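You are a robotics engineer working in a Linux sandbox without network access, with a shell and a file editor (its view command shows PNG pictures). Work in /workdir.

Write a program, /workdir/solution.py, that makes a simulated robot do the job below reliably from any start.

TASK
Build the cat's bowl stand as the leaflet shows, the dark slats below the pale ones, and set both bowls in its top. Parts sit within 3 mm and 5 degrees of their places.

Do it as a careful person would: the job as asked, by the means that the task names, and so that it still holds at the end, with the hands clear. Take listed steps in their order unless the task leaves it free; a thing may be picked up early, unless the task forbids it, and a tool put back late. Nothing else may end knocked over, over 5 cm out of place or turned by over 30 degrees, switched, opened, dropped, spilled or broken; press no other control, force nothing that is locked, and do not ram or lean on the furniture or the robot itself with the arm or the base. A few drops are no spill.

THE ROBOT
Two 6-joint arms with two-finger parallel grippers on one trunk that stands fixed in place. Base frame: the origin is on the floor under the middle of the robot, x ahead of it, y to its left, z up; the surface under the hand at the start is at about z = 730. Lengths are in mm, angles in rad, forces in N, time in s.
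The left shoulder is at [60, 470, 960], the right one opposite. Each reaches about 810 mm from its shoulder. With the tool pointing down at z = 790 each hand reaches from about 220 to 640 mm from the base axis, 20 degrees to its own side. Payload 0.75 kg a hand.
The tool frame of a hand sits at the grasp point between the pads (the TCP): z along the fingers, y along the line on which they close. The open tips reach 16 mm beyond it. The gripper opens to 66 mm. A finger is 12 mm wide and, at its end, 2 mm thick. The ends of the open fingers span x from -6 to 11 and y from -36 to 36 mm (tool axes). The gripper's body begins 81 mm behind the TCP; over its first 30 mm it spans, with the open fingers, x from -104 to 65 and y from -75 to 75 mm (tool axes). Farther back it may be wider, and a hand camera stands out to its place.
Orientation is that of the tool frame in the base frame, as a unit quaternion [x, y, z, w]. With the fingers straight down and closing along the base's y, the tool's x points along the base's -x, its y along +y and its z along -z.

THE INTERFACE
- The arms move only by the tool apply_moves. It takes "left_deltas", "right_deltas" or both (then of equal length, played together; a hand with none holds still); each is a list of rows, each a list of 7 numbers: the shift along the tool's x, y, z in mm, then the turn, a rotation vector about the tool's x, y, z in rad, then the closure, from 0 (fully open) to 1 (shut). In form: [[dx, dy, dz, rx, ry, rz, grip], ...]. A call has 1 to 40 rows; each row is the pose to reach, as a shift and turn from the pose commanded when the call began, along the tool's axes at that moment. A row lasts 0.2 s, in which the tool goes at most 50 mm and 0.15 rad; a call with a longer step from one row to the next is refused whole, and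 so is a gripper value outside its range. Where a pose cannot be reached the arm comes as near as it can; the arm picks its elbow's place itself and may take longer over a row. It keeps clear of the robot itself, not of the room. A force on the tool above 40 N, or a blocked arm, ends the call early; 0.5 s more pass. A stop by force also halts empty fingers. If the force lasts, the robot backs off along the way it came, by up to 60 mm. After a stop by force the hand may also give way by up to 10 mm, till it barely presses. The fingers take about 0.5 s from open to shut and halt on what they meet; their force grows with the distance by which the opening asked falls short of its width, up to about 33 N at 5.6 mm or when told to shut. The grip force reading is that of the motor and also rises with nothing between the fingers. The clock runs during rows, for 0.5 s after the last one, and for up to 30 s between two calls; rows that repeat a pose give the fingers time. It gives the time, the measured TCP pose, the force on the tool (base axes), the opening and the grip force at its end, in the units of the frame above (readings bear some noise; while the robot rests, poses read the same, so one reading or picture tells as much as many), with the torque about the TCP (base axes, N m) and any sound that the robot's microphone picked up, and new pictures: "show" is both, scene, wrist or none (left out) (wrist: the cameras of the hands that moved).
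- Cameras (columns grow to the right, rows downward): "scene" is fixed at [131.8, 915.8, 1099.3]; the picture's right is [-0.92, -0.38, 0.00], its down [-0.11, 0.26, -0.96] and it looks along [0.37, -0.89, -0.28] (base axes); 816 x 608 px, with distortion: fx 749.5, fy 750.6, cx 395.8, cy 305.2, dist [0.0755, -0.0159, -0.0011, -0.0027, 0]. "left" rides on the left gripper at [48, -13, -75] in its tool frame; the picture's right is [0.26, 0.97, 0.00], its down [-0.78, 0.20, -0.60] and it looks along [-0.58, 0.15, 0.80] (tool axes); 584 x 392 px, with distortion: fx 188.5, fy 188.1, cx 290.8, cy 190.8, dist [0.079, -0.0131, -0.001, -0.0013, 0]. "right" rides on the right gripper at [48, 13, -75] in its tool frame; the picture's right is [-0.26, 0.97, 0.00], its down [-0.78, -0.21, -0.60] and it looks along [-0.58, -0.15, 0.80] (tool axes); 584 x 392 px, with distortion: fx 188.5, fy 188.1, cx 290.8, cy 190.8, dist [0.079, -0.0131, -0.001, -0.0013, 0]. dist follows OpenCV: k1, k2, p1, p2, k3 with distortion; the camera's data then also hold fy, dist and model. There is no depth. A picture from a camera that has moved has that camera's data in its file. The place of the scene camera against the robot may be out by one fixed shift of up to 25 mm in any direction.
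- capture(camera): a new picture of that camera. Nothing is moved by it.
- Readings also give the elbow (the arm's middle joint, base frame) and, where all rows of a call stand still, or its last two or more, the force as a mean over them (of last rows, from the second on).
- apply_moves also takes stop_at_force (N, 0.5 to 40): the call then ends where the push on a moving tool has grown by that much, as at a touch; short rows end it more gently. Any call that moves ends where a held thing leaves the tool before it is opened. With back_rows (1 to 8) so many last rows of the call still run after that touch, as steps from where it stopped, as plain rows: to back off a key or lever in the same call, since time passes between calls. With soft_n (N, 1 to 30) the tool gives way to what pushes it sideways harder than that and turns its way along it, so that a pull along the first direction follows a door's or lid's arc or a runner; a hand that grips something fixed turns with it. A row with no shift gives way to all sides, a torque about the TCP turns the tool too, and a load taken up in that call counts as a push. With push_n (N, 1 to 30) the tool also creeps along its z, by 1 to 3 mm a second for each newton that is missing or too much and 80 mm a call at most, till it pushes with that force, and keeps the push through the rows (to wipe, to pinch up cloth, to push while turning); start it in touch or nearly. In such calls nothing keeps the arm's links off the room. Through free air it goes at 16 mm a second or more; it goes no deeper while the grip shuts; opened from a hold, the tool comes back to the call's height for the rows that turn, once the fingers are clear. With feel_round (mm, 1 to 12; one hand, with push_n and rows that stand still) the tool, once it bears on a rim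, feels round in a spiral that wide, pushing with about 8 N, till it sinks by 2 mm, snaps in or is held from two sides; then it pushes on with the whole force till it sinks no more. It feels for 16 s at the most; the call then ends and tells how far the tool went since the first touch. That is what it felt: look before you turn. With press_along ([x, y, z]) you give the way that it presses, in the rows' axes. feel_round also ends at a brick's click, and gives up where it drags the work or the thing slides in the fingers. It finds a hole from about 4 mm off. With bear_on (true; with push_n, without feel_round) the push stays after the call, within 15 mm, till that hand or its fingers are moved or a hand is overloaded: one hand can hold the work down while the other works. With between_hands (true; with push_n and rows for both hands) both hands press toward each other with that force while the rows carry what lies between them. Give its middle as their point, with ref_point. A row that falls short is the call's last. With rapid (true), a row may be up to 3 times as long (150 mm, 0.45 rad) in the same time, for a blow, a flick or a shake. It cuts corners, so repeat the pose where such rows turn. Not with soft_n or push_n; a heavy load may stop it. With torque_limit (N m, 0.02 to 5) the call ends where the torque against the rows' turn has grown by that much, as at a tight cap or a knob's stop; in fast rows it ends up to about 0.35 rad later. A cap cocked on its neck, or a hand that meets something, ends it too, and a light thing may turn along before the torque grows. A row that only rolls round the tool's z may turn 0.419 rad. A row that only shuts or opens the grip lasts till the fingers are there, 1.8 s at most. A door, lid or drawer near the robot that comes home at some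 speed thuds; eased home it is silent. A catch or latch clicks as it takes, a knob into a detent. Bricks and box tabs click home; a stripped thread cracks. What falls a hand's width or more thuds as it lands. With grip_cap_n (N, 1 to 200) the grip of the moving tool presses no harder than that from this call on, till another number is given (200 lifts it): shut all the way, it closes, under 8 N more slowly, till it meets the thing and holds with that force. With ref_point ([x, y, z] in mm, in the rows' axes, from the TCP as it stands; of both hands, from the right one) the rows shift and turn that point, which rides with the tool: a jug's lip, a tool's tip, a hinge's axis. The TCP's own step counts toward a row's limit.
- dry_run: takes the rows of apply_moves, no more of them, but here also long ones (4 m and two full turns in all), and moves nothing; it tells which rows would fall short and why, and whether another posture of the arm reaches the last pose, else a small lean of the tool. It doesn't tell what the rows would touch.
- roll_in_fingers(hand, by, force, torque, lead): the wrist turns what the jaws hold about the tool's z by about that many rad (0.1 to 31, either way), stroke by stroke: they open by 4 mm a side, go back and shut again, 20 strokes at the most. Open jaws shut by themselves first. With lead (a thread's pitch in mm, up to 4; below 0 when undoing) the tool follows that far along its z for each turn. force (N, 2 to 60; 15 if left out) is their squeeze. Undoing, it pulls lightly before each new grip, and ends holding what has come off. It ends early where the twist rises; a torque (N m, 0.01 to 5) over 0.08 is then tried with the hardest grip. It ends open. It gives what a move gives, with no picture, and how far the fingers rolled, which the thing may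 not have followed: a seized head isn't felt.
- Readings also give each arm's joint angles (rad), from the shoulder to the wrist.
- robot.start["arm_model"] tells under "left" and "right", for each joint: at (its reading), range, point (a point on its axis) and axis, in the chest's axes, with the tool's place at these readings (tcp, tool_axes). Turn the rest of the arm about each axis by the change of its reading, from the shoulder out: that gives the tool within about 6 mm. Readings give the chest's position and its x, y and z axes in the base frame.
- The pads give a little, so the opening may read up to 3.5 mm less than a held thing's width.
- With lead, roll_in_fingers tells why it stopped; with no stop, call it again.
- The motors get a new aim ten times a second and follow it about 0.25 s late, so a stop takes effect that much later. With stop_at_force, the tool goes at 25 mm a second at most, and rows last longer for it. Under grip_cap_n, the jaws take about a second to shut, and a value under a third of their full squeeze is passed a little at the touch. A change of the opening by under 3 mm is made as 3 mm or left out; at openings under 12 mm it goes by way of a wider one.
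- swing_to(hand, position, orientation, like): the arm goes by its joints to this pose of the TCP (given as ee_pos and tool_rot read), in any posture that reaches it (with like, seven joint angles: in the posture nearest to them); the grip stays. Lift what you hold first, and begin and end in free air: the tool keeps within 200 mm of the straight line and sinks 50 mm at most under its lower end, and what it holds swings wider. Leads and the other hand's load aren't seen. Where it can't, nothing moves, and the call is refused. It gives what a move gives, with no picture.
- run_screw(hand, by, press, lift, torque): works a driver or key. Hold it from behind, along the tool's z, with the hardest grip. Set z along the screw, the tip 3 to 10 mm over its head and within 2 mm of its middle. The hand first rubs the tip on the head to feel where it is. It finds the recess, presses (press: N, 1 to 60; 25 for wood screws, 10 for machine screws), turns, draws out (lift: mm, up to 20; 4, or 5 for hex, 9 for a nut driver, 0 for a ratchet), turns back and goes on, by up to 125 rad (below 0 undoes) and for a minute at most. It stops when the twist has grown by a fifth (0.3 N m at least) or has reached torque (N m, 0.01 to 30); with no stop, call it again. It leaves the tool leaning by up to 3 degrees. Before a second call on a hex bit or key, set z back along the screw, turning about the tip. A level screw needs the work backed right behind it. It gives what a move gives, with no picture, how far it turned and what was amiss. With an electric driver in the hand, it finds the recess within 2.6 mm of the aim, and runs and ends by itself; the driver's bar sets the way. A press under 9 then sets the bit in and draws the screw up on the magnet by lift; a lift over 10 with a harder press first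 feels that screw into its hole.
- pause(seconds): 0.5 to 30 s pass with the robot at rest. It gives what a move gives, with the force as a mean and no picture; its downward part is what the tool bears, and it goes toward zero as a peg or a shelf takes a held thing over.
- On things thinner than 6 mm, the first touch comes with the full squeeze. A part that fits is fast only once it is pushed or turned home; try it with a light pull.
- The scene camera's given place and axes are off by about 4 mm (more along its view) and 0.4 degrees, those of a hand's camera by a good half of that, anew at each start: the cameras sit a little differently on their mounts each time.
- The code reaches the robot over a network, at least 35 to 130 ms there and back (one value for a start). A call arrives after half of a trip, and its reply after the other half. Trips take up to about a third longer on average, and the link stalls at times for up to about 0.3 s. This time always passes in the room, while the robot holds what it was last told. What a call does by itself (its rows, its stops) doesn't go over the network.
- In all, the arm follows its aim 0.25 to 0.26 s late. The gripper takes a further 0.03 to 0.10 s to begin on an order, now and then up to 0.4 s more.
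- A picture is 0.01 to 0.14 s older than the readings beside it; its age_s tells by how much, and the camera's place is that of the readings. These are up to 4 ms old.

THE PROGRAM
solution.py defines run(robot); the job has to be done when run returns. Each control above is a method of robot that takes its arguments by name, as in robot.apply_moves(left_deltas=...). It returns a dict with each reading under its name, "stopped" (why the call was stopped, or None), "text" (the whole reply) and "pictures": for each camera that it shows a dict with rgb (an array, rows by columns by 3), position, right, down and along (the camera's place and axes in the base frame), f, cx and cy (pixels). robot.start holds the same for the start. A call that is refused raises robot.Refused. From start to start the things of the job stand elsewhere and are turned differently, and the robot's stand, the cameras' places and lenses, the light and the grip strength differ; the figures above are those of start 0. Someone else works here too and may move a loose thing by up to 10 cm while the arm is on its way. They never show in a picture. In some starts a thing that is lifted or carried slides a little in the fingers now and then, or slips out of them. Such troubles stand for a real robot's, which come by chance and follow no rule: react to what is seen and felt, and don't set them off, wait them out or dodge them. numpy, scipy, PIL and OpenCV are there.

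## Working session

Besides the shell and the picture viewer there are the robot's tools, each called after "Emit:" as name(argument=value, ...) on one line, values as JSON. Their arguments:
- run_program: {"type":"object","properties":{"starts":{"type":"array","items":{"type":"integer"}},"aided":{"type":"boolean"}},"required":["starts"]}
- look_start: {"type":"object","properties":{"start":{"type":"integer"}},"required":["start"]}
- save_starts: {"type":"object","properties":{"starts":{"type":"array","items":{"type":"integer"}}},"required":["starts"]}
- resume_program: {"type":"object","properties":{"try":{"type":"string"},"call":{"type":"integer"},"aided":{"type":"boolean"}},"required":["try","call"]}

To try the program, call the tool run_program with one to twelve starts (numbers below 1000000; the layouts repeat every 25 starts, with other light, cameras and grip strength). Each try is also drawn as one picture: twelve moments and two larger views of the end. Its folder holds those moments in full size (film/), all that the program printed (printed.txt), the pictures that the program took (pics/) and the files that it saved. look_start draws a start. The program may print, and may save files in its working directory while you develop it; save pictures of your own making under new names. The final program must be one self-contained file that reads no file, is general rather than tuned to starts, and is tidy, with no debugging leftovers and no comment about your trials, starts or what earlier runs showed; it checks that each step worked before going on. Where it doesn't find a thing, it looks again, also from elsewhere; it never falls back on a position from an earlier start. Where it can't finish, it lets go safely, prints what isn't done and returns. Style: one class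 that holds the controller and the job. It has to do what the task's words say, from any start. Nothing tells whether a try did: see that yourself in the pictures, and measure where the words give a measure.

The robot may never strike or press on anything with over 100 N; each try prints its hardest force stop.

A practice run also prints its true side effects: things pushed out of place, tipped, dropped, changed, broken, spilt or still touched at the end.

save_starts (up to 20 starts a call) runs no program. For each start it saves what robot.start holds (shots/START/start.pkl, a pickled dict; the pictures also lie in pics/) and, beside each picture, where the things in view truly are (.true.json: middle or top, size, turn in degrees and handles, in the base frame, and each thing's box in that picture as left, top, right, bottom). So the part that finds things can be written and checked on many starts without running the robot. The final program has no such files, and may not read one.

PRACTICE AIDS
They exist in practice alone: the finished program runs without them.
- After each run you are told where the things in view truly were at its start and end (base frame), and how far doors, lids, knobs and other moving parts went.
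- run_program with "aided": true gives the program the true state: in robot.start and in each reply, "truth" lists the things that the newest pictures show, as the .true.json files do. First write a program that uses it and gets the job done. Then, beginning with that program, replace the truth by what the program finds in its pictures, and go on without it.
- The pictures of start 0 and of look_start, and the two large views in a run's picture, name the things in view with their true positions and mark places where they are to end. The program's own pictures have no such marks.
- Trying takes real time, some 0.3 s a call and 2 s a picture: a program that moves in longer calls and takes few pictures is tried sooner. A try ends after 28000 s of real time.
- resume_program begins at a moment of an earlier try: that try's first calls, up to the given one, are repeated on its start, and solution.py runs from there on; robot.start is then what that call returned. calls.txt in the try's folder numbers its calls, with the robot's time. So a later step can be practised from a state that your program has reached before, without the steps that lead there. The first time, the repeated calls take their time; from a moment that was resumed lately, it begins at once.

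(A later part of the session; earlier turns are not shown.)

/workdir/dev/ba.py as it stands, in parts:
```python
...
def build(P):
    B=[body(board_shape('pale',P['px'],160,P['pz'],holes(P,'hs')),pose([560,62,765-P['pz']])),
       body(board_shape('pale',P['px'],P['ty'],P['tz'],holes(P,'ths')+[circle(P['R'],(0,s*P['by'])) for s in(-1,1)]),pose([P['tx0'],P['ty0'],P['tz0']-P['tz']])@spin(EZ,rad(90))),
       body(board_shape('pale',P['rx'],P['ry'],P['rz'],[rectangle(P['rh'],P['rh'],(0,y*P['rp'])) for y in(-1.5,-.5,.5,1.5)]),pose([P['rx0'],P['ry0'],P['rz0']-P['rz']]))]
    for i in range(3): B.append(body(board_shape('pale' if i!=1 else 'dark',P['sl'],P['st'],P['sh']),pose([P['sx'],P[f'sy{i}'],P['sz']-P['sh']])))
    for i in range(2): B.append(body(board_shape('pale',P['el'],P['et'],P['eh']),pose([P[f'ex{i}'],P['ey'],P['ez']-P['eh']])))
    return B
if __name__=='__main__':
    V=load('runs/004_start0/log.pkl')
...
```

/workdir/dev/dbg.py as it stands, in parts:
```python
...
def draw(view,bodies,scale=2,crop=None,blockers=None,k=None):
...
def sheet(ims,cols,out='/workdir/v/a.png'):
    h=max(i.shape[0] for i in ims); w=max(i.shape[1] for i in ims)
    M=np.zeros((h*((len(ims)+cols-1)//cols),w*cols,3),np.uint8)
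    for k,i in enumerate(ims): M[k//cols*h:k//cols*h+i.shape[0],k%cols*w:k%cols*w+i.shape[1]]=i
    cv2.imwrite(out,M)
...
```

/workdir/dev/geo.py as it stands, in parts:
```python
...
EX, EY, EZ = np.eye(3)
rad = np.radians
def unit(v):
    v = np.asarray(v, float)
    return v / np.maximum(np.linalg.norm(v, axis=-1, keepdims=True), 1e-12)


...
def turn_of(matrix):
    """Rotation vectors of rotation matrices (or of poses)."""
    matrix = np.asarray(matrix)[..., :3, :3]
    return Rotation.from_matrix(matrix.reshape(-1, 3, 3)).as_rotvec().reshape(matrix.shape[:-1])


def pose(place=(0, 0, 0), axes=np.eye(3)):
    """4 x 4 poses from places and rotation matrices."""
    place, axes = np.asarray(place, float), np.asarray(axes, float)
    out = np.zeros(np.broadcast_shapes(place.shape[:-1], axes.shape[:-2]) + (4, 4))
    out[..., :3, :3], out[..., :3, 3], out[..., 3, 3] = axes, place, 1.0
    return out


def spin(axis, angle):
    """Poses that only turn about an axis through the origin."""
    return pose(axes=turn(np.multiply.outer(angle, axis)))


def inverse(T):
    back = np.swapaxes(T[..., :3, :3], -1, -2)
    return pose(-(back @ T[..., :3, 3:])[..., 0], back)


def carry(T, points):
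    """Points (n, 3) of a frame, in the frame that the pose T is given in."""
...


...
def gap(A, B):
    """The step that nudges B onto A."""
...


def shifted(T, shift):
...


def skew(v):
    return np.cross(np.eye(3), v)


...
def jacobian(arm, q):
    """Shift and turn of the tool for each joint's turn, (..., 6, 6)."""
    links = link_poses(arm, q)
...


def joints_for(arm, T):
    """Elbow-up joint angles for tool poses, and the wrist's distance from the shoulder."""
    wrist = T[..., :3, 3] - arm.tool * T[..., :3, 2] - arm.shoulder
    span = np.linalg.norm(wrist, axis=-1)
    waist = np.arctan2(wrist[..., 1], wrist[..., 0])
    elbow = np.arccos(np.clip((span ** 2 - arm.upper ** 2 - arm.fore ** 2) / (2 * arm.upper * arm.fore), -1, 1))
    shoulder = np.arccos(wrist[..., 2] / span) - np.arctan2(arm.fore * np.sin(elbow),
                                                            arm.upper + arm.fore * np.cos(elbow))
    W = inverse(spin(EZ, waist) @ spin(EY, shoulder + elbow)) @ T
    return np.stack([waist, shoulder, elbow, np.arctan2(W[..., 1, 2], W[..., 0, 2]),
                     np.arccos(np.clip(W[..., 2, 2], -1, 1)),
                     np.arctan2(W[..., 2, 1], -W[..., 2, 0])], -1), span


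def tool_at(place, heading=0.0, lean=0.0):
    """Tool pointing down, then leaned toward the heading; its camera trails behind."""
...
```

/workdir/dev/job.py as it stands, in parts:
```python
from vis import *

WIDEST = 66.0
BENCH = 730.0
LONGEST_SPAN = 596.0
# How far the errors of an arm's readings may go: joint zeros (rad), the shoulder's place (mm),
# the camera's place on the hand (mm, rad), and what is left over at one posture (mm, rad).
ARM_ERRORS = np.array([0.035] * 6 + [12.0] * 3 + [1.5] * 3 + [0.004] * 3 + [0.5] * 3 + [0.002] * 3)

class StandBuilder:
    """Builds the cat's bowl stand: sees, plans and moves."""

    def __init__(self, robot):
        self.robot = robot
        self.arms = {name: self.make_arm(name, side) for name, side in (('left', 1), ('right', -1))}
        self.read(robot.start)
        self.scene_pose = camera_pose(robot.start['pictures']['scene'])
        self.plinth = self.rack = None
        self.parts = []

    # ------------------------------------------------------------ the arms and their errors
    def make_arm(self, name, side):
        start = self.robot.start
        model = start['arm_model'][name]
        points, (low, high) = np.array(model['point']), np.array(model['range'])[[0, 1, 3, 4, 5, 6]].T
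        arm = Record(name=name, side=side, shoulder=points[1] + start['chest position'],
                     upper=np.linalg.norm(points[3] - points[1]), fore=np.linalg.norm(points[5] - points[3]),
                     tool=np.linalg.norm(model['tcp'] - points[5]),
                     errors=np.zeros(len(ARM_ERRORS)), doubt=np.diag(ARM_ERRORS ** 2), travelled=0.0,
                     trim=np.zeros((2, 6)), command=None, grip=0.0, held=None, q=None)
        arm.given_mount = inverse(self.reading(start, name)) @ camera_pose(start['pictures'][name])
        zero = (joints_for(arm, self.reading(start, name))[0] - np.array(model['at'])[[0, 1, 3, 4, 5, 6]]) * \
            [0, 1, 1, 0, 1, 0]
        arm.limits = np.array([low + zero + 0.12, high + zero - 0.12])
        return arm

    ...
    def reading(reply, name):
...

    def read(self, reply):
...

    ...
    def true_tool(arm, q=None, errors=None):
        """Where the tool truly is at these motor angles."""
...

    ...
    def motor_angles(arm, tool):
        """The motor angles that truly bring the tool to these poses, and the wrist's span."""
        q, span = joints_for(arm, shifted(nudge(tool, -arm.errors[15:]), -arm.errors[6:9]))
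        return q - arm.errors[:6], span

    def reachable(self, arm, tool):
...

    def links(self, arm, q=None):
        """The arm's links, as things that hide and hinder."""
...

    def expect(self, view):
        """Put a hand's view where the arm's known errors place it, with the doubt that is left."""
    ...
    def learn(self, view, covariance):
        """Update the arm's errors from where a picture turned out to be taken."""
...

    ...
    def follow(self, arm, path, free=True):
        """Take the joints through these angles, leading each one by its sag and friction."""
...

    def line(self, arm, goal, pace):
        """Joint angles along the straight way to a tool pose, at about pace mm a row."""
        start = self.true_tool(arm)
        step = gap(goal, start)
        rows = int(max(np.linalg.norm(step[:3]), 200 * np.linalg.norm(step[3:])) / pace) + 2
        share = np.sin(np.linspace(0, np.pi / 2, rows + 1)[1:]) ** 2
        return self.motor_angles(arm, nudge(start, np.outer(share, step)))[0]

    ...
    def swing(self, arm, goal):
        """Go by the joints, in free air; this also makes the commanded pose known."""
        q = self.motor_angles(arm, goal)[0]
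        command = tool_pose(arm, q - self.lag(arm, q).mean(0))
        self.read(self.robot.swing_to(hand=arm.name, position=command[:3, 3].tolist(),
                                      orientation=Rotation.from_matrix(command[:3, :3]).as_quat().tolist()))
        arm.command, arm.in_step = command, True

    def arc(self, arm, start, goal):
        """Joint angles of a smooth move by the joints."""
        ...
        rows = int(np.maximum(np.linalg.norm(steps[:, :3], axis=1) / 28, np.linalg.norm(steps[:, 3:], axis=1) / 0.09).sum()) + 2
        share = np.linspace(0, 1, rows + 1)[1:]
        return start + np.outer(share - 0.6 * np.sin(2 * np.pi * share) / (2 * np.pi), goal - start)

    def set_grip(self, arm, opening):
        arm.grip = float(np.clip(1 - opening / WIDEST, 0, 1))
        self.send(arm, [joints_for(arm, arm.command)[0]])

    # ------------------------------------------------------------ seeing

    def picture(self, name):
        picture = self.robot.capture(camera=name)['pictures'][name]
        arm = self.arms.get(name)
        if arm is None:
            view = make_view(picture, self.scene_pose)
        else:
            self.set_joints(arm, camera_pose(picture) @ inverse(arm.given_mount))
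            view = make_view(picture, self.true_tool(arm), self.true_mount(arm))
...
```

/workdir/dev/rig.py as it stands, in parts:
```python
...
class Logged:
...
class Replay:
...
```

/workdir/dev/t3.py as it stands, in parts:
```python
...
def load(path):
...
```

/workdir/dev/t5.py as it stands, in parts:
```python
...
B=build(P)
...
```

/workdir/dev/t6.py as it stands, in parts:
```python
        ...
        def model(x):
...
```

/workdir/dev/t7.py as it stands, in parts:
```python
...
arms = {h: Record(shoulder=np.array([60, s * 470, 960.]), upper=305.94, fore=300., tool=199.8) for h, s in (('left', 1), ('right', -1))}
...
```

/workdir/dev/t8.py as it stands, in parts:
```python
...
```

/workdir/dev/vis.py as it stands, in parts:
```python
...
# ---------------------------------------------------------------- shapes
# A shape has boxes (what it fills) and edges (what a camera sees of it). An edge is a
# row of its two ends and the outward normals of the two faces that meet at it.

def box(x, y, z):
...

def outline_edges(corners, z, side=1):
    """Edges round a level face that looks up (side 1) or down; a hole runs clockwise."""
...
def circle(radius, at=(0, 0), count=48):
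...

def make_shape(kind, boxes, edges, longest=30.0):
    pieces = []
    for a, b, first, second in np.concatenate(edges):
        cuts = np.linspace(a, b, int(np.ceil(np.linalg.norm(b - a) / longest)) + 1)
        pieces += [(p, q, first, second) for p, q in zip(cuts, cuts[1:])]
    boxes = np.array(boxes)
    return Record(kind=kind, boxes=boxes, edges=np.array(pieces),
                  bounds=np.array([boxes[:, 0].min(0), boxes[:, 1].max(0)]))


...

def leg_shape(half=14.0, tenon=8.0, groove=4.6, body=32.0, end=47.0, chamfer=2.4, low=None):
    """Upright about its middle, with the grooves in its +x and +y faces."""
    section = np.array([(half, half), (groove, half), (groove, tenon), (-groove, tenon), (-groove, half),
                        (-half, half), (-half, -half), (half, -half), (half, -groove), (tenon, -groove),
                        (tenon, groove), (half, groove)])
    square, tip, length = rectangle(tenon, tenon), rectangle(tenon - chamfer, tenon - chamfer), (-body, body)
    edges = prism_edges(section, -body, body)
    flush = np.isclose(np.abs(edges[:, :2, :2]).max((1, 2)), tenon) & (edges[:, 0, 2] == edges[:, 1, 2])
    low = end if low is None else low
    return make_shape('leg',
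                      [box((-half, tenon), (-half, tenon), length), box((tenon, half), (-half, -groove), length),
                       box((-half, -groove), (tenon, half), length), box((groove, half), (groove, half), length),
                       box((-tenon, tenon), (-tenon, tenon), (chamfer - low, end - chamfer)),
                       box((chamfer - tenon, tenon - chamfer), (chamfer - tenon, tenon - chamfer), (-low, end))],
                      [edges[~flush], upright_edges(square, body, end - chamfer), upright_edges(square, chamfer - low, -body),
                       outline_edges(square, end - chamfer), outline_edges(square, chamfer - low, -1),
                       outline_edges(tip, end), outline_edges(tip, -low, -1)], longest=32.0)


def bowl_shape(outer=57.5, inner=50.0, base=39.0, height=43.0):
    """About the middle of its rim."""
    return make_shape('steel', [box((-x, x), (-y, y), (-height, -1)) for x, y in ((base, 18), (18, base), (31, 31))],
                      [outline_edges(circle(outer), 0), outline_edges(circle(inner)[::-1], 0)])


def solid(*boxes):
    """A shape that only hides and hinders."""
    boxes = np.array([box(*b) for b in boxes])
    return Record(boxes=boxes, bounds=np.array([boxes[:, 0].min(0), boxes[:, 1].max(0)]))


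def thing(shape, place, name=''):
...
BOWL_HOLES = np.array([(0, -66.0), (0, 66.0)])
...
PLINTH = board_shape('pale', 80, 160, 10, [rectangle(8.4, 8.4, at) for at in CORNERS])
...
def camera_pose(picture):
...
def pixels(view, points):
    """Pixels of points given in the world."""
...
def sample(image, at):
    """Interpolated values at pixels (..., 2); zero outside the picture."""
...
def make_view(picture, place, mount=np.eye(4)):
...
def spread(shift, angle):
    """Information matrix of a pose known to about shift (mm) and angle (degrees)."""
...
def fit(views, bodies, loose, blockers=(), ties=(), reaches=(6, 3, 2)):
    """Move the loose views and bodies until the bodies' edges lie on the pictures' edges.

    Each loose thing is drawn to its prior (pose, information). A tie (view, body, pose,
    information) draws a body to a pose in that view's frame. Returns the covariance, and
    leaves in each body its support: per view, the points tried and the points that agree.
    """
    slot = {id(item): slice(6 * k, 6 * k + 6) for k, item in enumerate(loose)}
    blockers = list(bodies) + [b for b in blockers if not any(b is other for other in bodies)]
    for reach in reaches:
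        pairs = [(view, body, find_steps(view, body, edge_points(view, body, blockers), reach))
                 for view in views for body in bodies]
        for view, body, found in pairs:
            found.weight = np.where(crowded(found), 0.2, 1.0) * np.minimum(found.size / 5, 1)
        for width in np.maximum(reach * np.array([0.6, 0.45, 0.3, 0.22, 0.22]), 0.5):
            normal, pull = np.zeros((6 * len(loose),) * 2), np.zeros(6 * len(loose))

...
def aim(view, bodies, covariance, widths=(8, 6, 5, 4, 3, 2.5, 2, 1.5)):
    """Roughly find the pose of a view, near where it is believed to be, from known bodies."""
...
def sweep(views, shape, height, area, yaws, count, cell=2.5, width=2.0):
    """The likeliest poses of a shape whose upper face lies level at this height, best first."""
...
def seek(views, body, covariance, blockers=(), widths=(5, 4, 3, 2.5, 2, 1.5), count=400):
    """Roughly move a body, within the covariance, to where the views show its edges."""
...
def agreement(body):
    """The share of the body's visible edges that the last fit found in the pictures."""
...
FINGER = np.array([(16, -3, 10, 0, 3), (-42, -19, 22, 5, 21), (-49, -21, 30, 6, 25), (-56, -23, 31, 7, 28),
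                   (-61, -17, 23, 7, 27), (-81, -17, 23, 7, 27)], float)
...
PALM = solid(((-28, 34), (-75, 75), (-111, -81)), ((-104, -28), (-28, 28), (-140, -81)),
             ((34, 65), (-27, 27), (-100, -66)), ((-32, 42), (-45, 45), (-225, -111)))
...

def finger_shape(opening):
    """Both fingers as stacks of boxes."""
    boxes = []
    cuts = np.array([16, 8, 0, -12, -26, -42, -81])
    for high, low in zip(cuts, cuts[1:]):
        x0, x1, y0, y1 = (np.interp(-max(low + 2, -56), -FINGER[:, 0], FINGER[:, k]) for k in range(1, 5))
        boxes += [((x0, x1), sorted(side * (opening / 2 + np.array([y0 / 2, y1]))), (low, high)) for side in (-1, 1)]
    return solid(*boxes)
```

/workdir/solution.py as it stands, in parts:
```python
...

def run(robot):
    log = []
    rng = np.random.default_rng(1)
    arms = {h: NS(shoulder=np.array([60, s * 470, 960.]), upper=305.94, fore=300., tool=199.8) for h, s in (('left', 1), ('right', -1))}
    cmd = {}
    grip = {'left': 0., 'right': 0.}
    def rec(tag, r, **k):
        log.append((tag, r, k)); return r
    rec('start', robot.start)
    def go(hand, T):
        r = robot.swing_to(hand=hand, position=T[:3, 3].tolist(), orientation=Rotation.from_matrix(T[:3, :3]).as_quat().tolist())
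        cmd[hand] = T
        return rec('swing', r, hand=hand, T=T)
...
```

```bash
cd /workdir/dev; mkdir -p old; mv t1.py t2.py t4.py t5.py t7.py t8.py old/; python - <<'E'
import re
s=open('vis.py').read()
s=s.replace('''def make_shape(kind, boxes, edges, longest=30.0):
    pieces = []
    for a, b, first, second in np.concatenate(edges):
        cuts = np.linspace(a, b, int(np.ceil(np.linalg.norm(b - a) / longest)) + 1)
        pieces += [(p, q, first, second) for p, q in zip(cuts, cuts[1:])]
    boxes = np.array(boxes)
    return Record(kind=kind, boxes=boxes, edges=np.array(pieces),
                  bounds=np.array([boxes[:, 0].min(0), boxes[:, 1].max(0)]))
''','''def box_points(span, spacing=1e3):
    """Points on the faces of a box; its corners, if they may lie far apart."""
    grid = np.stack(np.meshgrid(*[np.linspace(a, b, int((b - a) / spacing) + 2) for a, b in span.T]), -1).reshape(-1, 3)
    return grid[(grid[:, None] == span).any((1, 2))]


def make_shape(kind, boxes, edges, hulls=None):
    pieces = []
    for a, b, first, second in np.concatenate(edges) if edges else ():
        cuts = np.linspace(a, b, int(np.ceil(np.linalg.norm(b - a) / 32)) + 1)
        pieces += [(p, q, first, second) for p, q in zip(cuts, cuts[1:])]
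    boxes = np.array(boxes)
    return Record(kind=kind, boxes=boxes, edges=np.array(pieces), hulls=hulls or [box_points(b) for b in boxes],
                  bounds=np.array([boxes[:, 0].min(0), boxes[:, 1].max(0)]),
                  points=np.vstack(hulls or [box_points(b, 14) for b in boxes]))
''')
s=s.replace('''# A shape has boxes (what it fills) and edges (what a camera sees of it). An edge is a
# row of its two ends and the outward normals of the two faces that meet at it.''','''# A shape has boxes (what it hides), hulls (what it may touch) and edges (what a camera sees
# of it). An edge is a row of its two ends and the outward normals of the faces that meet at it.''')
s=s.replace("chamfer=2.4, low=None):","chamfer=2.4):").replace("    low = end if low is None else low\n","")
s=s.replace("chamfer - low","chamfer - end").replace("(-low, end)","(-end, end)").replace("outline_edges(tip, -low, -1)], longest=32.0)","outline_edges(tip, -end, -1)],\n                      [box_points(box((-half, half), (-half, half), (z, z + 8))) for z in np.arange(-body, body, 8)] +\n                      [box_points(box((-tenon, tenon), (-tenon, tenon), z)) for z in ((-end, -body), (body, end))])")
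s=s.replace("[outline_edges(circle(outer), 0), outline_edges(circle(inner)[::-1], 0)])","[outline_edges(circle(outer), 0), outline_edges(circle(inner)[::-1], 0)],\n                      [np.vstack([outline_edges(circle(outer), 0)[:, 0], outline_edges(circle(base), -height)[:, 0]])])")
s=s.replace('''    boxes = np.array([box(*b) for b in boxes])
    return Record(boxes=boxes, bounds=np.array([boxes[:, 0].min(0), boxes[:, 1].max(0)]))
''','''    return make_shape('plain', [box(*b) for b in boxes], [])
''')
s=s.replace('''def finger_shape(opening):''','''def hand_points(opening):
    """Points all over the hand, in the tool's frame."""
    points = [PALM.points]
    for z in np.concatenate([np.arange(16, -12, -4), np.arange(-12, -81, -7)]):
        x0, x1, y0, y1 = (np.interp(-z, -FINGER[:, 0], FINGER[:, k]) for k in range(1, 5))
        points += [[(x, side * (opening / 2 + y), z)] for side in (-1, 1)
                   for x in np.linspace(x0, x1, int((x1 - x0) / 9) + 2) for y in np.linspace(y0, y1, int((y1 - y0) / 9) + 2)]
    return np.vstack(points)


def finger_shape(opening):''')
s+='''

# ---------------------------------------------------------------- room to move
# A relief holds, for each square millimetre of the bench, the height of what stands there.

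RELIEF_CORNER, RELIEF_SIZE = np.array([0, -800]), (1000, 1700)


def relief(things, ground, margin):
    """The things drawn over the ground's relief, all widened by the margin."""
    heights = np.zeros(RELIEF_SIZE, np.float32)
    hulls = [carry(item.pose, hull) for item in things for hull in item.shape.hulls]
    for hull in sorted(hulls, key=lambda hull: hull[:, 2].max()):
        outline = cv2.convexHull(np.round(16 * (hull[:, :2] - RELIEF_CORNER))[:, ::-1].astype(np.int32))
        cv2.fillConvexPoly(heights, outline, hull[:, 2].max(), cv2.LINE_8, 4)
    kernel = cv2.getStructuringElement(cv2.MORPH_ELLIPSE if margin < 6 else cv2.MORPH_RECT, (2 * margin + 1,) * 2)
    return cv2.dilate(np.maximum(heights, ground), kernel)


def headroom(heights, poses, points):
    """For each pose, how far the lowest of its points stays above the relief."""
    world = carry(poses.astype(np.float32), points.astype(np.float32))
    i, j = (np.clip(world[..., k] - RELIEF_CORNER[k] + 0.5, 0, RELIEF_SIZE[k] - 1).astype(int) for k in (0, 1))
    return (world[..., 2] - heights[i, j]).min(-1)
'''
open('vis.py','w').write(s)

s=open('job.py').read()
head,see=s.split("    # ------------------------------------------------------------ seeing\n")
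head=head.replace('''        zero = (joints_for(arm, self.reading(start, name))[0] - np.array(model['at'])[[0, 1, 3, 4, 5, 6]]) * \\
            [0, 1, 1, 0, 1, 0]
        arm.limits = np.array([low + zero + 0.12, high + zero - 0.12])
''','''        q = joints_for(arm, self.reading(start, name))[0]
        axes = jacobian(arm, q)[3:].T
        arm.signs = np.sign(np.sum(axes * np.array(model['axis'])[TURNING], 1))
        arm.zeros = q - arm.signs * np.array(model['at'])[TURNING]
        arm.limits = np.sort(arm.signs * np.array(model['range'])[TURNING].T + arm.zeros, 0) + [[0.12], [-0.12]]
''').replace("points, (low, high) = np.array(model['point']), np.array(model['range'])[[0, 1, 3, 4, 5, 6]].T","points = np.array(model['point'])")
head=head.replace("LONGEST_SPAN = 596.0\n","LONGEST_SPAN = 596.0\nTURNING = [0, 1, 3, 4, 5, 6]  # the robot lists seven joints, of which these turn\n")
head=head.replace('''        self.read(self.robot.swing_to(hand=arm.name, position=command[:3, 3].tolist(),
                                      orientation=Rotation.from_matrix(command[:3, :3]).as_quat().tolist()))
''','''        self.read(self.robot.swing_to(hand=arm.name, position=command[:3, 3].tolist(),
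                                      orientation=Rotation.from_matrix(command[:3, :3]).as_quat().tolist(),
                                      like=np.insert((q - arm.zeros) * arm.signs, 2, 0).tolist()))
''')
head=head.replace("class StandBuilder:",'''class Trouble(Exception):
    """A step did not work as it should."""


class StandBuilder:''')
head=head.replace("        self.plinth = self.rack = None\n        self.parts = []\n","        self.plinth = self.ground = None\n        self.things = []\n")
head+='''
    def heights(self, arm, margin, without=()):
        """The relief that this arm has to keep clear of."""
        hands = [link for other in self.arms.values() if other is not arm for link in self.links(other)[:2]]
        held = [other.held for other in self.arms.values()]
        return relief([item for item in self.things if not among(item, [*without, *held])] + hands, self.ground, margin)

    @staticmethod
    def bulk(arm):
        """Points on the hand and on what it holds."""
        held = [] if arm.held is None else [carry(arm.in_hand, arm.held.shape.points)]
        return np.vstack([hand_points(arm.opening)] + held)

    def travel(self, arm, goal):
        """Go straight up till clear, across by the joints, and straight down to the goal."""
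        heights, bulk = self.heights(arm, 12), self.bulk(arm)
        ends = np.array([self.true_tool(arm), goal])
        lifts = np.clip(18 - headroom(heights, ends, bulk), 0, 160)
        for extra in range(0, 200, 25):
            first, last = shifted(ends, np.outer(lifts + extra, EZ))
            across = self.arc(arm, *self.motor_angles(arm, np.array([first, last]))[0])
            if headroom(heights, self.true_tool(arm, across), bulk).min() > 12:
                break
        else:
            raise Trouble('there is no clear way for the %s hand' % arm.name)
        up = self.line(arm, first, 16) if lifts[0] + extra else across[:0]
        down = self.line(arm, goal, 16, last) if lifts[1] + extra else across[:0]
        if not arm.in_step:
            self.follow(arm, np.vstack([arm.q, up]), free=False)
            self.swing(arm, first)
            up = up[:0]
        if not self.follow(arm, np.vstack([up, across, down])):
            raise Trouble('the %s hand was stopped on its way' % arm.name)

    @staticmethod
    def home(arm):
        return tool_at(arm.shoulder + (270, -70 * arm.side, 40))

    def park(self, arm):
        if np.linalg.norm(gap(self.true_tool(arm), self.home(arm))[:3]) > 40:
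            self.travel(arm, self.home(arm))

'''
head=head.replace('''    def line(self, arm, goal, pace):
        """Joint angles along the straight way to a tool pose, at about pace mm a row."""
        start = self.true_tool(arm)
''','''    def line(self, arm, goal, pace, start=None):
        """Joint angles along the straight way to a tool pose, at about pace mm a row."""
        start = self.true_tool(arm) if start is None else start
''')
open('job.py','w').write(head.replace("from vis import *\n\n",""))
open('see.py','w').write("    # ------------------------------------------------------------ seeing\n"+see)
s=open('geo.py').read()
s=s.replace('''    span = np.linalg.norm(wrist, axis=-1)
    waist = np.arctan2(wrist[..., 1], wrist[..., 0])
    elbow = np.arccos(np.clip((span ** 2 - arm.upper ** 2 - arm.fore ** 2) / (2 * arm.upper * arm.fore), -1, 1))
''','''    span = np.linalg.norm(wrist, axis=-1)
    waist = np.arctan2(wrist[..., 1], wrist[..., 0])
    elbow = np.arccos(np.clip((span ** 2 - arm.upper ** 2 - arm.fore ** 2) / (2 * arm.upper * arm.fore),
                              -1, np.cos(least_bend)))
''').replace("def joints_for(arm, T):","def joints_for(arm, T, least_bend=0.0):")
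s=s.replace('''def skew(v):''','''def among(item, items):
    return any(item is other for other in items)


def skew(v):''')
open('geo.py','w').write(s)
s=open('job.py').read()
s=s.replace("-arm.errors[6:9]))\n        return q - arm.errors[:6], span","-arm.errors[6:9]), least_bend=0.25)\n        return q - arm.errors[:6], span")
open('job.py','w').write(s)
E
sed -i 's/\[b for b in blockers if not any(b is other for other in bodies)\]/[b for b in blockers if not among(b, bodies)]/' vis.py
cat >> see.py <<'E'

    def viewpoints(self, arm, target, distance, headings, leans):
        """Tool poses from which the hand's camera sees the target clear of the fingers."""
        tools = tool_at((0, 0, 0), np.reshape(headings, (-1, 1)), np.reshape(leans, (1, -1))).reshape(-1, 4, 4)
        spot = arm.given_mount[:3, 3] + distance * unit([-0.2, 0.05 * arm.side, 1])
        return shifted(tools, target - tools[:, :3, :3] @ spot)

    def find_plinth(self, view):
        """The places where a fixed view may show the plinth, best first."""
        found = []
        for height in PLINTH_HEIGHT + np.array([-15, 0, 15]):
            for place in sweep([view], PLINTH, height, ((280, 780), (-300, 420)), rad(np.arange(-90, 90, 3)), 2, 4, 3):
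                body = thing(PLINTH, place, 'plinth')
                body.prior = (place, spread(8, (0.3, 0.3, 2)))
                seek([view], body, np.linalg.inv(body.prior[1]))
                fit([view], [body], [body])
                face = np.vstack([circle(radius, at, 12) for at in BOWL_HOLES for radius in (20, 40, 62)])
                grey = sample(view.rgb, pixels(view, carry(body.pose, np.insert(face, 2, 10, 1)))).mean(1)
                found.append((agreement(body) - np.mean(grey < 0.7 * np.percentile(grey, 80)), body.pose))
        return [pose([*place[:2, 3], PLINTH_HEIGHT - 10]) @ spin(EZ, turn_of(place)[2])
                for _, place in sorted(found, key=lambda item: -item[0])]

    def set_ground(self, floor):
        """The bare relief: the board, the robot's own trunk, and the leaflets that lean behind the plinth."""
        x, y = np.ogrid[:RELIEF_SIZE[0], :RELIEF_SIZE[1]]
        back = inverse(self.plinth.pose)[0]
        behind = back[0] * (x + RELIEF_CORNER[0]) + back[1] * (y + RELIEF_CORNER[1]) + back[3] - 106
        self.ground = np.where(x + RELIEF_CORNER[0] < 120, 1300, np.maximum(BOARD + 1.4 * behind, floor)).astype(np.float32)

    def scan(self, arm):
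        """Pictures of this arm's side of the board, which also teach the arm its errors."""
        views = []
        for x, y, heading, distance in SCAN:
            target = carry(self.plinth.pose, np.array([[x, arm.side * y, 0]]))[0]
            tools = self.viewpoints(arm, target, distance, rad(arm.side * heading), rad(np.arange(10, 50, 5)))
            tools = tools[self.reachable(arm, tools) & (headroom(self.heights(arm, 12), tools, self.bulk(arm)) > 15)]
            if len(tools):
                self.travel(arm, tools[0])
                views.append(self.picture(arm.name))
                self.locate(views[-1], [self.plinth])
        self.park(arm)
        return views

    def locate(self, view, bodies):
        """Find where a hand's view was taken from bodies at known places, and learn from it."""
        self.expect(view)
        aim(view, bodies, view.doubt)
        covariance = fit([view], bodies, [view], self.things, reaches=(4, 2))
        tried, agreed = sum(body.support[0] for body in bodies)
        if agreed > 0.5 * tried + 10:
            self.learn(view, covariance)
            return True
        view.pose = view.prior[0]
        return False

    def survey(self):
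        for arm in self.arms.values():
            self.swing(arm, self.home(arm))
        self.plinth = thing(PLINTH, self.find_plinth(self.picture('scene'))[0], 'plinth')
        self.set_ground(BOARD + 110)
        self.views = [view for arm in self.arms.values() for view in self.scan(arm)]
E
python - <<'E'
s=open('/workdir/dev/job.py').read()
s=s.replace("BENCH = 730.0\n","""BOARD = 742.0  # the job's board lies on the bench
PLINTH_HEIGHT = BOARD + 23
# What each hand looks at first: x and y from the plinth (y to its own side), heading, distance.
SCAN = [(0, 50, -15, 360), (0, 110, -70, 270), (-120, 90, -10, 270), (-200, 120, 0, 270), (-160, 300, 0, 270),
        (-50, 280, 0, 270), (60, 280, 0, 280), (-50, 400, 60, 280), (-70, 200, -90, 280)]
""")
open('/workdir/dev/job.py','w').write(s)
E
cat > build.py <<'E'
"""python build.py [final | dev [MAIN]]: joins the pieces into dev/stand.py and writes solution.py"""
import sys,os,re
D='/workdir/dev/'
def text(n):
    s=open(D+n).read()
    return re.sub(r'^(from \S+ import .*|import \S+( as \S+)?)\n','',s,flags=re.M).strip('\n')+'\n'
HEAD=open(D+'head.txt').read()
body=HEAD+'\n'+text('geo.py')+'\n\n'+text('vis.py')+'\n\n'+''.join(text(n)+'\n\n' for n in ('plan.py',) if os.path.exists(D+n))+text('job.py')+''.join('\n'+text(n) for n in ('see.py','find.py','work.py') if os.path.exists(D+n))
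open(D+'stand.py','w').write(body)
mode=sys.argv[1] if len(sys.argv)>1 else ''
if mode=='final':
    open('/workdir/solution.py','w').write(body+'\n\ndef run(robot):\n    StandBuilder(robot).build()\n')
elif mode=='dev':
    open('/workdir/solution.py','w').write(body+'\n\n'+open(D+'rig.py').read()+'\n'+open(D+'trace.py').read()+'\ndef run(robot):\n    dev_run(robot,%r)\n'%(sys.argv[2] if len(sys.argv)>2 else 'build'))
E
cat > head.txt <<'E'
"""Builds the cat's bowl stand with two arms."""
from types import SimpleNamespace as Record

import cv2
import numpy as np
from scipy.spatial import cKDTree
from scipy.spatial.transform import Rotation
E
cat > trace.py <<'E'
import time, traceback
np.set_printoptions(precision=2,suppress=True,linewidth=200)
LOGF=[None]
def say(*a):
    s=' '.join(str(x) for x in a)
    if LOGF[0] is None: print(s)
    else: LOGF[0].write(s+'\n'); LOGF[0].flush()
def g6(g): return '[%.1f %.1f %.1f | %.2f %.2f %.2f]'%(*g[:3],*np.degrees(g[3:]))
class Dev(StandBuilder):
    def travel(s,arm,goal):
        r=super().travel(arm,goal); say('#%d'%s.robot.n,'travel',arm.name,goal[:3,3].round(),'miss',g6(gap(s.true_tool(arm),goal))); return r
    def locate(s,view,bodies):
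        r=super().locate(view,bodies); say('#%d'%s.robot.n,'locate',view.arm.name,r,sum(b.support[0] for b in bodies).round(),g6(gap(view.pose,view.prior[0]))); return r
def dev_run(robot,main):
    LOGF[0]=open('trace.txt','w'); t=time.time()
    b=Dev(Logged(robot))
    try: getattr(b,main)()
    except Exception: say(traceback.format_exc()); print(traceback.format_exc()[-600:])
    print('real %.0f s, calls %d'%(time.time()-t,b.robot.n))
E
mv trace.py tracer.py; sed -i "s/'trace.py'/'tracer.py'/" build.py
sed -i 's/^from vis import \*/from stand import */' dbg.py
python build.py dev survey && cd .. && python -c "
import solution as S,pickle,time
st=pickle.load(open('shots/0/start.pkl','rb'))
b=S.StandBuilder(S.Record(start=st))
for a in b.arms.values(): print(a.signs,a.zeros,a.limits)
p=st['pictures']['scene']; v=S.make_view(p,S.camera_pose(p))
b.plinth=S.thing(S.PLINTH,b.find_plinth(v)[0]); print(b.plinth.pose); b.set_ground(852)
t=time.time(); b.heights(a,12); print(time.time()-t, len(b.bulk(a)))
"
```

```text
[-1.  1.  1. -1.  1. -1.] [ 0.   0.2 -0.2 -0.  -0.  -0. ] [[-2.93 -1.5  -0.04 -2.93 -1.71 -2.94]
 [ 2.93  1.3   2.79  2.93  2.08  2.93]]
[1. 1. 1. 1. 1. 1.] [-0.    0.19 -0.19 -0.   -0.   -0.  ] [[-2.93 -1.5  -0.04 -2.93 -1.71 -2.93]
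 [ 2.93  1.3   2.79  2.93  2.08  2.93]]
[[  1.     0.     0.   553.76]
 [ -0.     1.     0.    68.66]
 [  0.     0.     1.   755.  ]
 [  0.     0.     0.     1.  ]]
0.008841514587402344 1280
```

Emit:
run_program(starts=[0,14])

```text
start 0: the program ran to its end; ended at 73 s after 41 calls; force stops 0; side effects: none; picture: runs/007_start0/film.png
truly, at the start (base frame, mm): grooved leg middle [363.0, 1.0, 789.0], turned 160.0 degrees; grooved leg middle [451.0, 145.0, 756.0], turned -173.0 degrees; grooved leg middle [355.0, 85.0, 789.0], turned -116.0 degrees; grooved leg middle [448.0, -105.0, 756.0], turned 70.0 degrees; dark side slat middle [515.0, -140.0, 758.0], turned 0.0 degrees; dark side slat middle [515.0, -206.0, 758.0], turned 0.0 degrees; pale side slat middle [515.0, -172.0, 758.0], turned 0.0 degrees; pale side slat middle [515.0, -240.0, 758.0], turned 0.0 degrees; end panel middle [435.0, 480.0, 774.0], turned 0.0 degrees; end panel middle [575.0, 480.0, 774.0], turned 0.0 degrees; stand top middle [520.0, 360.0, 768.0], turned 0.0 degrees; cat bowl middle [418.0, -364.0, 763.0], turned -62.0 degrees; cat bowl middle [590.0, -323.0, 763.0], turned -90.0 degrees; stand plinth middle [560.0, 62.0, 753.0], turned -90.0 degrees; bowl stand job board middle [595.0, 62.0, 745.0], turned -90.0 degrees
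truly, at the end (base frame, mm): grooved leg middle [363.0, 1.0, 789.0], turned 160.0 degrees; grooved leg middle [451.0, 145.0, 756.0], turned -173.0 degrees; grooved leg middle [355.0, 85.0, 789.0], turned -116.0 degrees; grooved leg middle [448.0, -105.0, 756.0], turned 70.0 degrees; dark side slat middle [515.0, -140.0, 758.0], turned 0.0 degrees; dark side slat middle [515.0, -206.0, 758.0], turned 0.0 degrees; pale side slat middle [515.0, -172.0, 758.0], turned 0.0 degrees; pale side slat middle [515.0, -240.0, 758.0], turned 0.0 degrees; end panel middle [435.0, 480.0, 774.0], turned 0.0 degrees; end panel middle [575.0, 480.0, 774.0], turned 0.0 degrees; stand top middle [520.0, 360.0, 768.0], turned 0.0 degrees; cat bowl middle [418.0, -364.0, 763.0], turned -62.0 degrees; cat bowl middle [590.0, -323.0, 763.0], turned -90.0 degrees; scrap tray middle [612.0, -450.0, 741.0], turned -90.0 degrees; clogged filter middle [695.0, -450.0, 747.0], turned -90.0 degrees
real 61 s, calls 41

start 14: the program ran to its end; ended at 71 s after 41 calls; force stops 0; side effects: none; picture: runs/007_start14/film.png
truly, at the start (base frame, mm): grooved leg middle [246.0, 81.0, 789.0], turned -145.0 degrees; grooved leg middle [246.0, -51.0, 789.0], turned 68.0 degrees; grooved leg middle [284.0, 334.0, 789.0], turned -7.0 degrees; grooved leg middle [361.0, 117.0, 775.0], turned 180.0 degrees; dark side slat middle [415.0, -38.0, 758.0], turned 0.0 degrees; dark side slat middle [415.0, -106.0, 758.0], turned 0.0 degrees; pale side slat middle [415.0, -72.0, 758.0], turned 0.0 degrees; pale side slat middle [415.0, -140.0, 758.0], turned 0.0 degrees; end panel middle [335.0, 580.0, 774.0], turned 0.0 degrees; end panel middle [475.0, 580.0, 774.0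], turned 0.0 degrees; stand top middle [420.0, 460.0, 768.0], turned 0.0 degrees; cat bowl middle [338.0, -304.0, 760.0], turned -146.0 degrees; cat bowl middle [490.0, -223.0, 763.0], turned -90.0 degrees; stand plinth middle [460.0, 162.0, 753.0], turned -90.0 degrees; bowl stand job board middle [495.0, 162.0, 745.0], turned -90.0 degrees; bowl stand leaflet middle [666.0, 162.0, 875.0], turned -90.0 degrees
truly, at the end (base frame, mm): grooved leg middle [246.0, 81.0, 789.0], turned -145.0 degrees; grooved leg middle [246.0, -51.0, 789.0], turned 68.0 degrees; grooved leg middle [284.0, 334.0, 789.0], turned -7.0 degrees; grooved leg middle [361.0, 117.0, 775.0], turned 180.0 degrees; dark side slat middle [415.0, -38.0, 758.0], turned 0.0 degrees; dark side slat middle [415.0, -106.0, 758.0], turned 0.0 degrees; pale side slat middle [415.0, -72.0, 758.0], turned 0.0 degrees; pale side slat middle [415.0, -140.0, 758.0], turned 0.0 degrees; end panel middle [335.0, 580.0, 774.0], turned 0.0 degrees; end panel middle [475.0, 580.0, 774.0], turned 0.0 degrees; stand top middle [420.0, 460.0, 768.0], turned 0.0 degrees; cat bowl middle [338.0, -304.0, 760.0], turned -146.0 degrees; cat bowl middle [490.0, -223.0, 763.0], turned -90.0 degrees; scrap tray middle [512.0, -350.0, 741.0], turned -90.0 degrees; clogged filter middle [595.0, -350.0, 747.0], turned -90.0 degrees; stand plinth middle [460.0, 162.0, 753.0], turned -90.0 degrees
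real 61 s, calls 41
```

```bash
cd /workdir; cat runs/007_start0/trace.txt; grep locate runs/007_start14/trace.txt
```

```text
#4 travel left [ 485.  132. 1025.] miss [-1.3 0.3 -1.6 | 0.17 0.26 0.25]
#5 locate left True [181. 141.] [-4.5 4.4 1.2 | 0.75 0.06 0.75]
#6 travel left [541. 213. 941.] miss [0.4 -0.7 0.1 | 0.17 -0.34 0.24]
#7 locate left True [154. 120.] [-1.0 1.3 0.2 | -0.04 -0.04 0.05]
#8 travel left [397. 164. 941.] miss [0.4 -0.4 0.7 | 0.05 0.05 -0.16]
#9 locate left True [144. 107.] [1.3 0.1 0.6 | 0.08 0.08 0.12]
#10 travel left [317. 188. 941.] miss [1.2 0.3 1.0 | -0.07 0.03 -0.07]
#11 locate left True [70. 47.] [-0.2 1.2 0.1 | -0.06 -0.13 0.01]
#12 travel left [357. 368. 941.] miss [0.2 -0.3 -1.0 | -0.15 0.28 -0.03]
#13 locate left True [66. 43.] [-0.0 -0.1 1.7 | -0.03 0.19 0.04]
#14 travel left [467. 348. 941.] miss [-0.8 -1.0 -0.1 | -0.09 0.17 0.01]
#15 locate left True [90. 68.] [0.4 0.5 0.5 | 0.07 0.01 0.03]
#16 travel left [574. 347. 950.] miss [-0.2 1.2 0.7 | -0.05 0.07 0.01]
#17 locate left True [88. 68.] [0.7 -0.7 0.5 | -0.08 -0.10 0.04]
#18 travel left [485. 433. 950.] miss [0.4 0.3 0.6 | 0.31 -0.40 0.15]
#19 locate left False [0. 0.] [0.0 0.0 0.0 | 0.00 0.00 0.00]
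#20 travel left [483. 309. 950.] miss [0.5 -0.5 -0.1 | 0.14 -0.02 -0.16]
#21 locate left True [119.  92.] [-0.1 0.6 -0.1 | 0.05 0.01 -0.01]
#22 travel left [ 330.  400. 1000.] miss [0.7 0.4 0.3 | -0.20 -0.13 -0.57]
#23 travel right [ 440.   -8. 1008.] miss [-1.7 0.6 -1.3 | -0.36 0.33 -0.00]
#24 locate right True [187. 143.] [-7.7 10.8 3.4 | -2.19 -2.63 -0.62]
#25 travel right [536. -93. 937.] miss [1.1 -1.2 0.4 | 0.02 -0.32 -0.17]
#26 locate right True [151. 106.] [1.5 -4.0 0.6 | 0.06 -0.58 -0.19]
#27 travel right [396. -29. 941.] miss [0.5 1.8 2.9 | 0.31 -0.20 0.20]
#28 locate right True [144. 106.] [0.1 -0.3 -0.5 | -0.17 -0.10 -0.17]
#29 travel right [315. -52. 941.] miss [0.2 -0.7 -0.2 | 0.17 0.15 -0.14]
#30 locate right True [69. 46.] [-0.6 -0.9 -0.2 | -0.08 -0.12 -0.02]
#31 travel right [ 355. -232.  941.] miss [-0.1 0.5 0.3 | -0.13 0.26 0.13]
#32 locate right True [70. 51.] [1.5 0.3 3.1 | 0.06 0.15 -0.09]
#33 travel right [ 465. -212.  941.] miss [-1.7 0.3 -2.4 | -0.02 -0.01 0.09]
#34 locate right True [95. 60.] [0.8 -0.7 0.2 | -0.06 -0.05 -0.03]
#35 travel right [ 572. -212.  950.] miss [-0.4 -1.1 -0.6 | -0.22 0.15 -0.02]
#36 locate right True [89. 62.] [0.8 0.9 0.6 | 0.10 -0.12 -0.03]
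#37 travel right [ 482. -295.  950.] miss [0.3 -1.1 1.2 | 0.14 -0.29 0.02]
#38 locate right False [0. 0.] [0.0 0.0 0.0 | 0.00 0.00 0.00]
#39 travel right [ 484. -173.  950.] miss [-0.8 -0.4 -0.5 | -0.18 0.10 -0.04]
#40 locate right True [120.  83.] [-0.5 -0.2 -0.2 | -0.16 0.09 0.01]
#41 travel right [ 330. -400. 1000.] miss [0.8 -0.0 0.5 | -0.05 -0.25 -0.22]
#5 locate left True [173. 107.] [-8.4 -20.3 1.9 | -0.68 1.19 1.44]
#7 locate left True [153. 108.] [-1.3 0.7 0.1 | 0.45 -0.10 -0.01]
#9 locate left True [134.  86.] [-0.5 -1.6 0.4 | 0.07 0.08 0.14]
#11 locate left False [65. 42.] [0.0 0.0 0.0 | 0.00 0.00 0.00]
#13 locate left True [60. 41.] [-2.3 -1.3 1.7 | -0.04 0.32 0.03]
#15 locate left True [90. 64.] [0.6 -0.6 0.1 | -0.01 -0.06 -0.05]
#17 locate left True [89. 67.] [0.5 -1.4 0.6 | -0.04 -0.07 -0.05]
#19 locate left False [0. 0.] [0.0 0.0 0.0 | 0.00 0.00 0.00]
#21 locate left True [120.  84.] [0.8 -0.4 -0.6 | 0.25 -0.05 0.01]
#24 locate right True [169. 120.] [-7.8 -14.3 3.1 | 0.06 0.37 1.76]
#26 locate right True [153. 103.] [0.7 -5.6 -1.4 | 0.30 -0.72 -0.43]
#28 locate right True [138.  94.] [-0.2 0.0 -0.3 | -0.06 -0.08 -0.09]
#30 locate right True [70. 48.] [-0.9 0.4 0.1 | 0.04 -0.02 0.09]
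#32 locate right False [71. 37.] [0.0 0.0 0.0 | 0.00 0.00 0.00]
#34 locate right False [105.  60.] [0.0 0.0 0.0 | 0.00 0.00 0.00]
#36 locate right True [88. 60.] [1.7 -1.6 0.2 | -0.04 -0.14 -0.06]
#38 locate right False [0. 0.] [0.0 0.0 0.0 | 0.00 0.00 0.00]
#40 locate right True [119.  76.] [-0.6 -0.4 -0.6 | -0.09 -0.02 0.01]
```

```bash
cd /workdir; cat > dev/t9.py <<'E'
import sys,time; sys.path.insert(0,'/workdir/dev')
from dbg import *
from rig import *
def replay(d,main='survey',cls=StandBuilder,stop=None):
    b=cls(Replay(d,stop))
    try: getattr(b,main)()
    except End as e: print('end',e)
    return b
if __name__=='__main__':
    b=replay('runs/007_start14')
    sheet([draw(v,[b.plinth],1,(0,0,584,290)) for v in b.views[9:]],3)
E
python dev/t9.py
```

```text
(no output)
```

View /workdir/v/a.png

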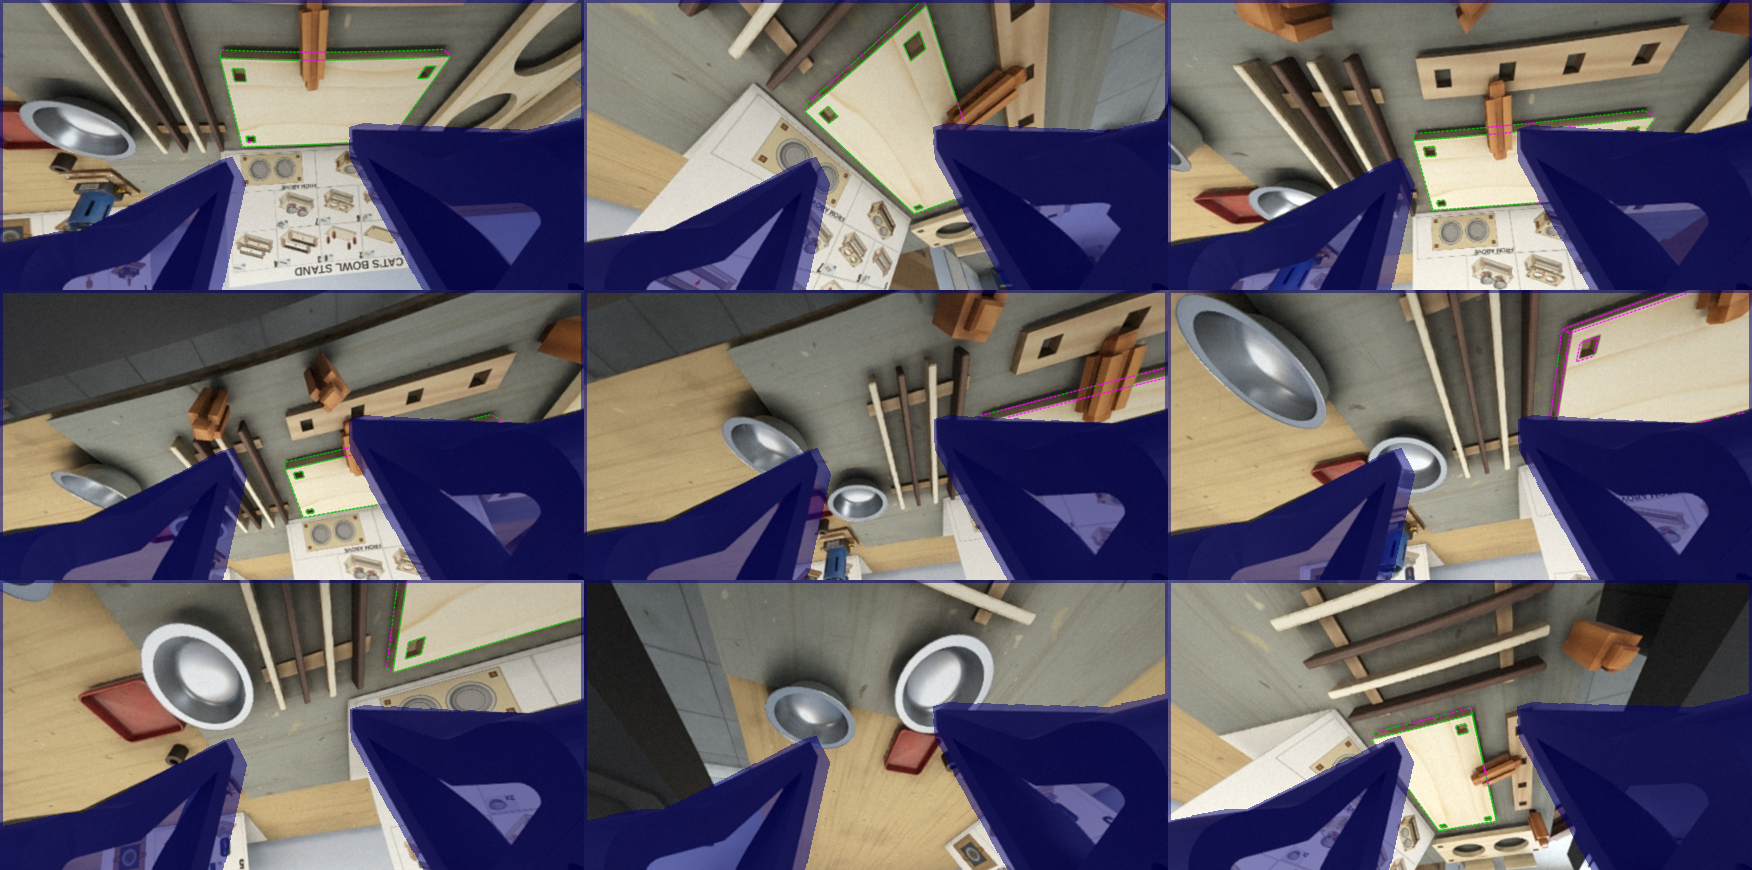

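```bash
cd /workdir/dev; sed -i 's/if agreed > 0.5 \* tried + 10:/if agreed > 0.35 * tried + 10:/' see.py; python build.py dev survey
```

```text
(no output)
```

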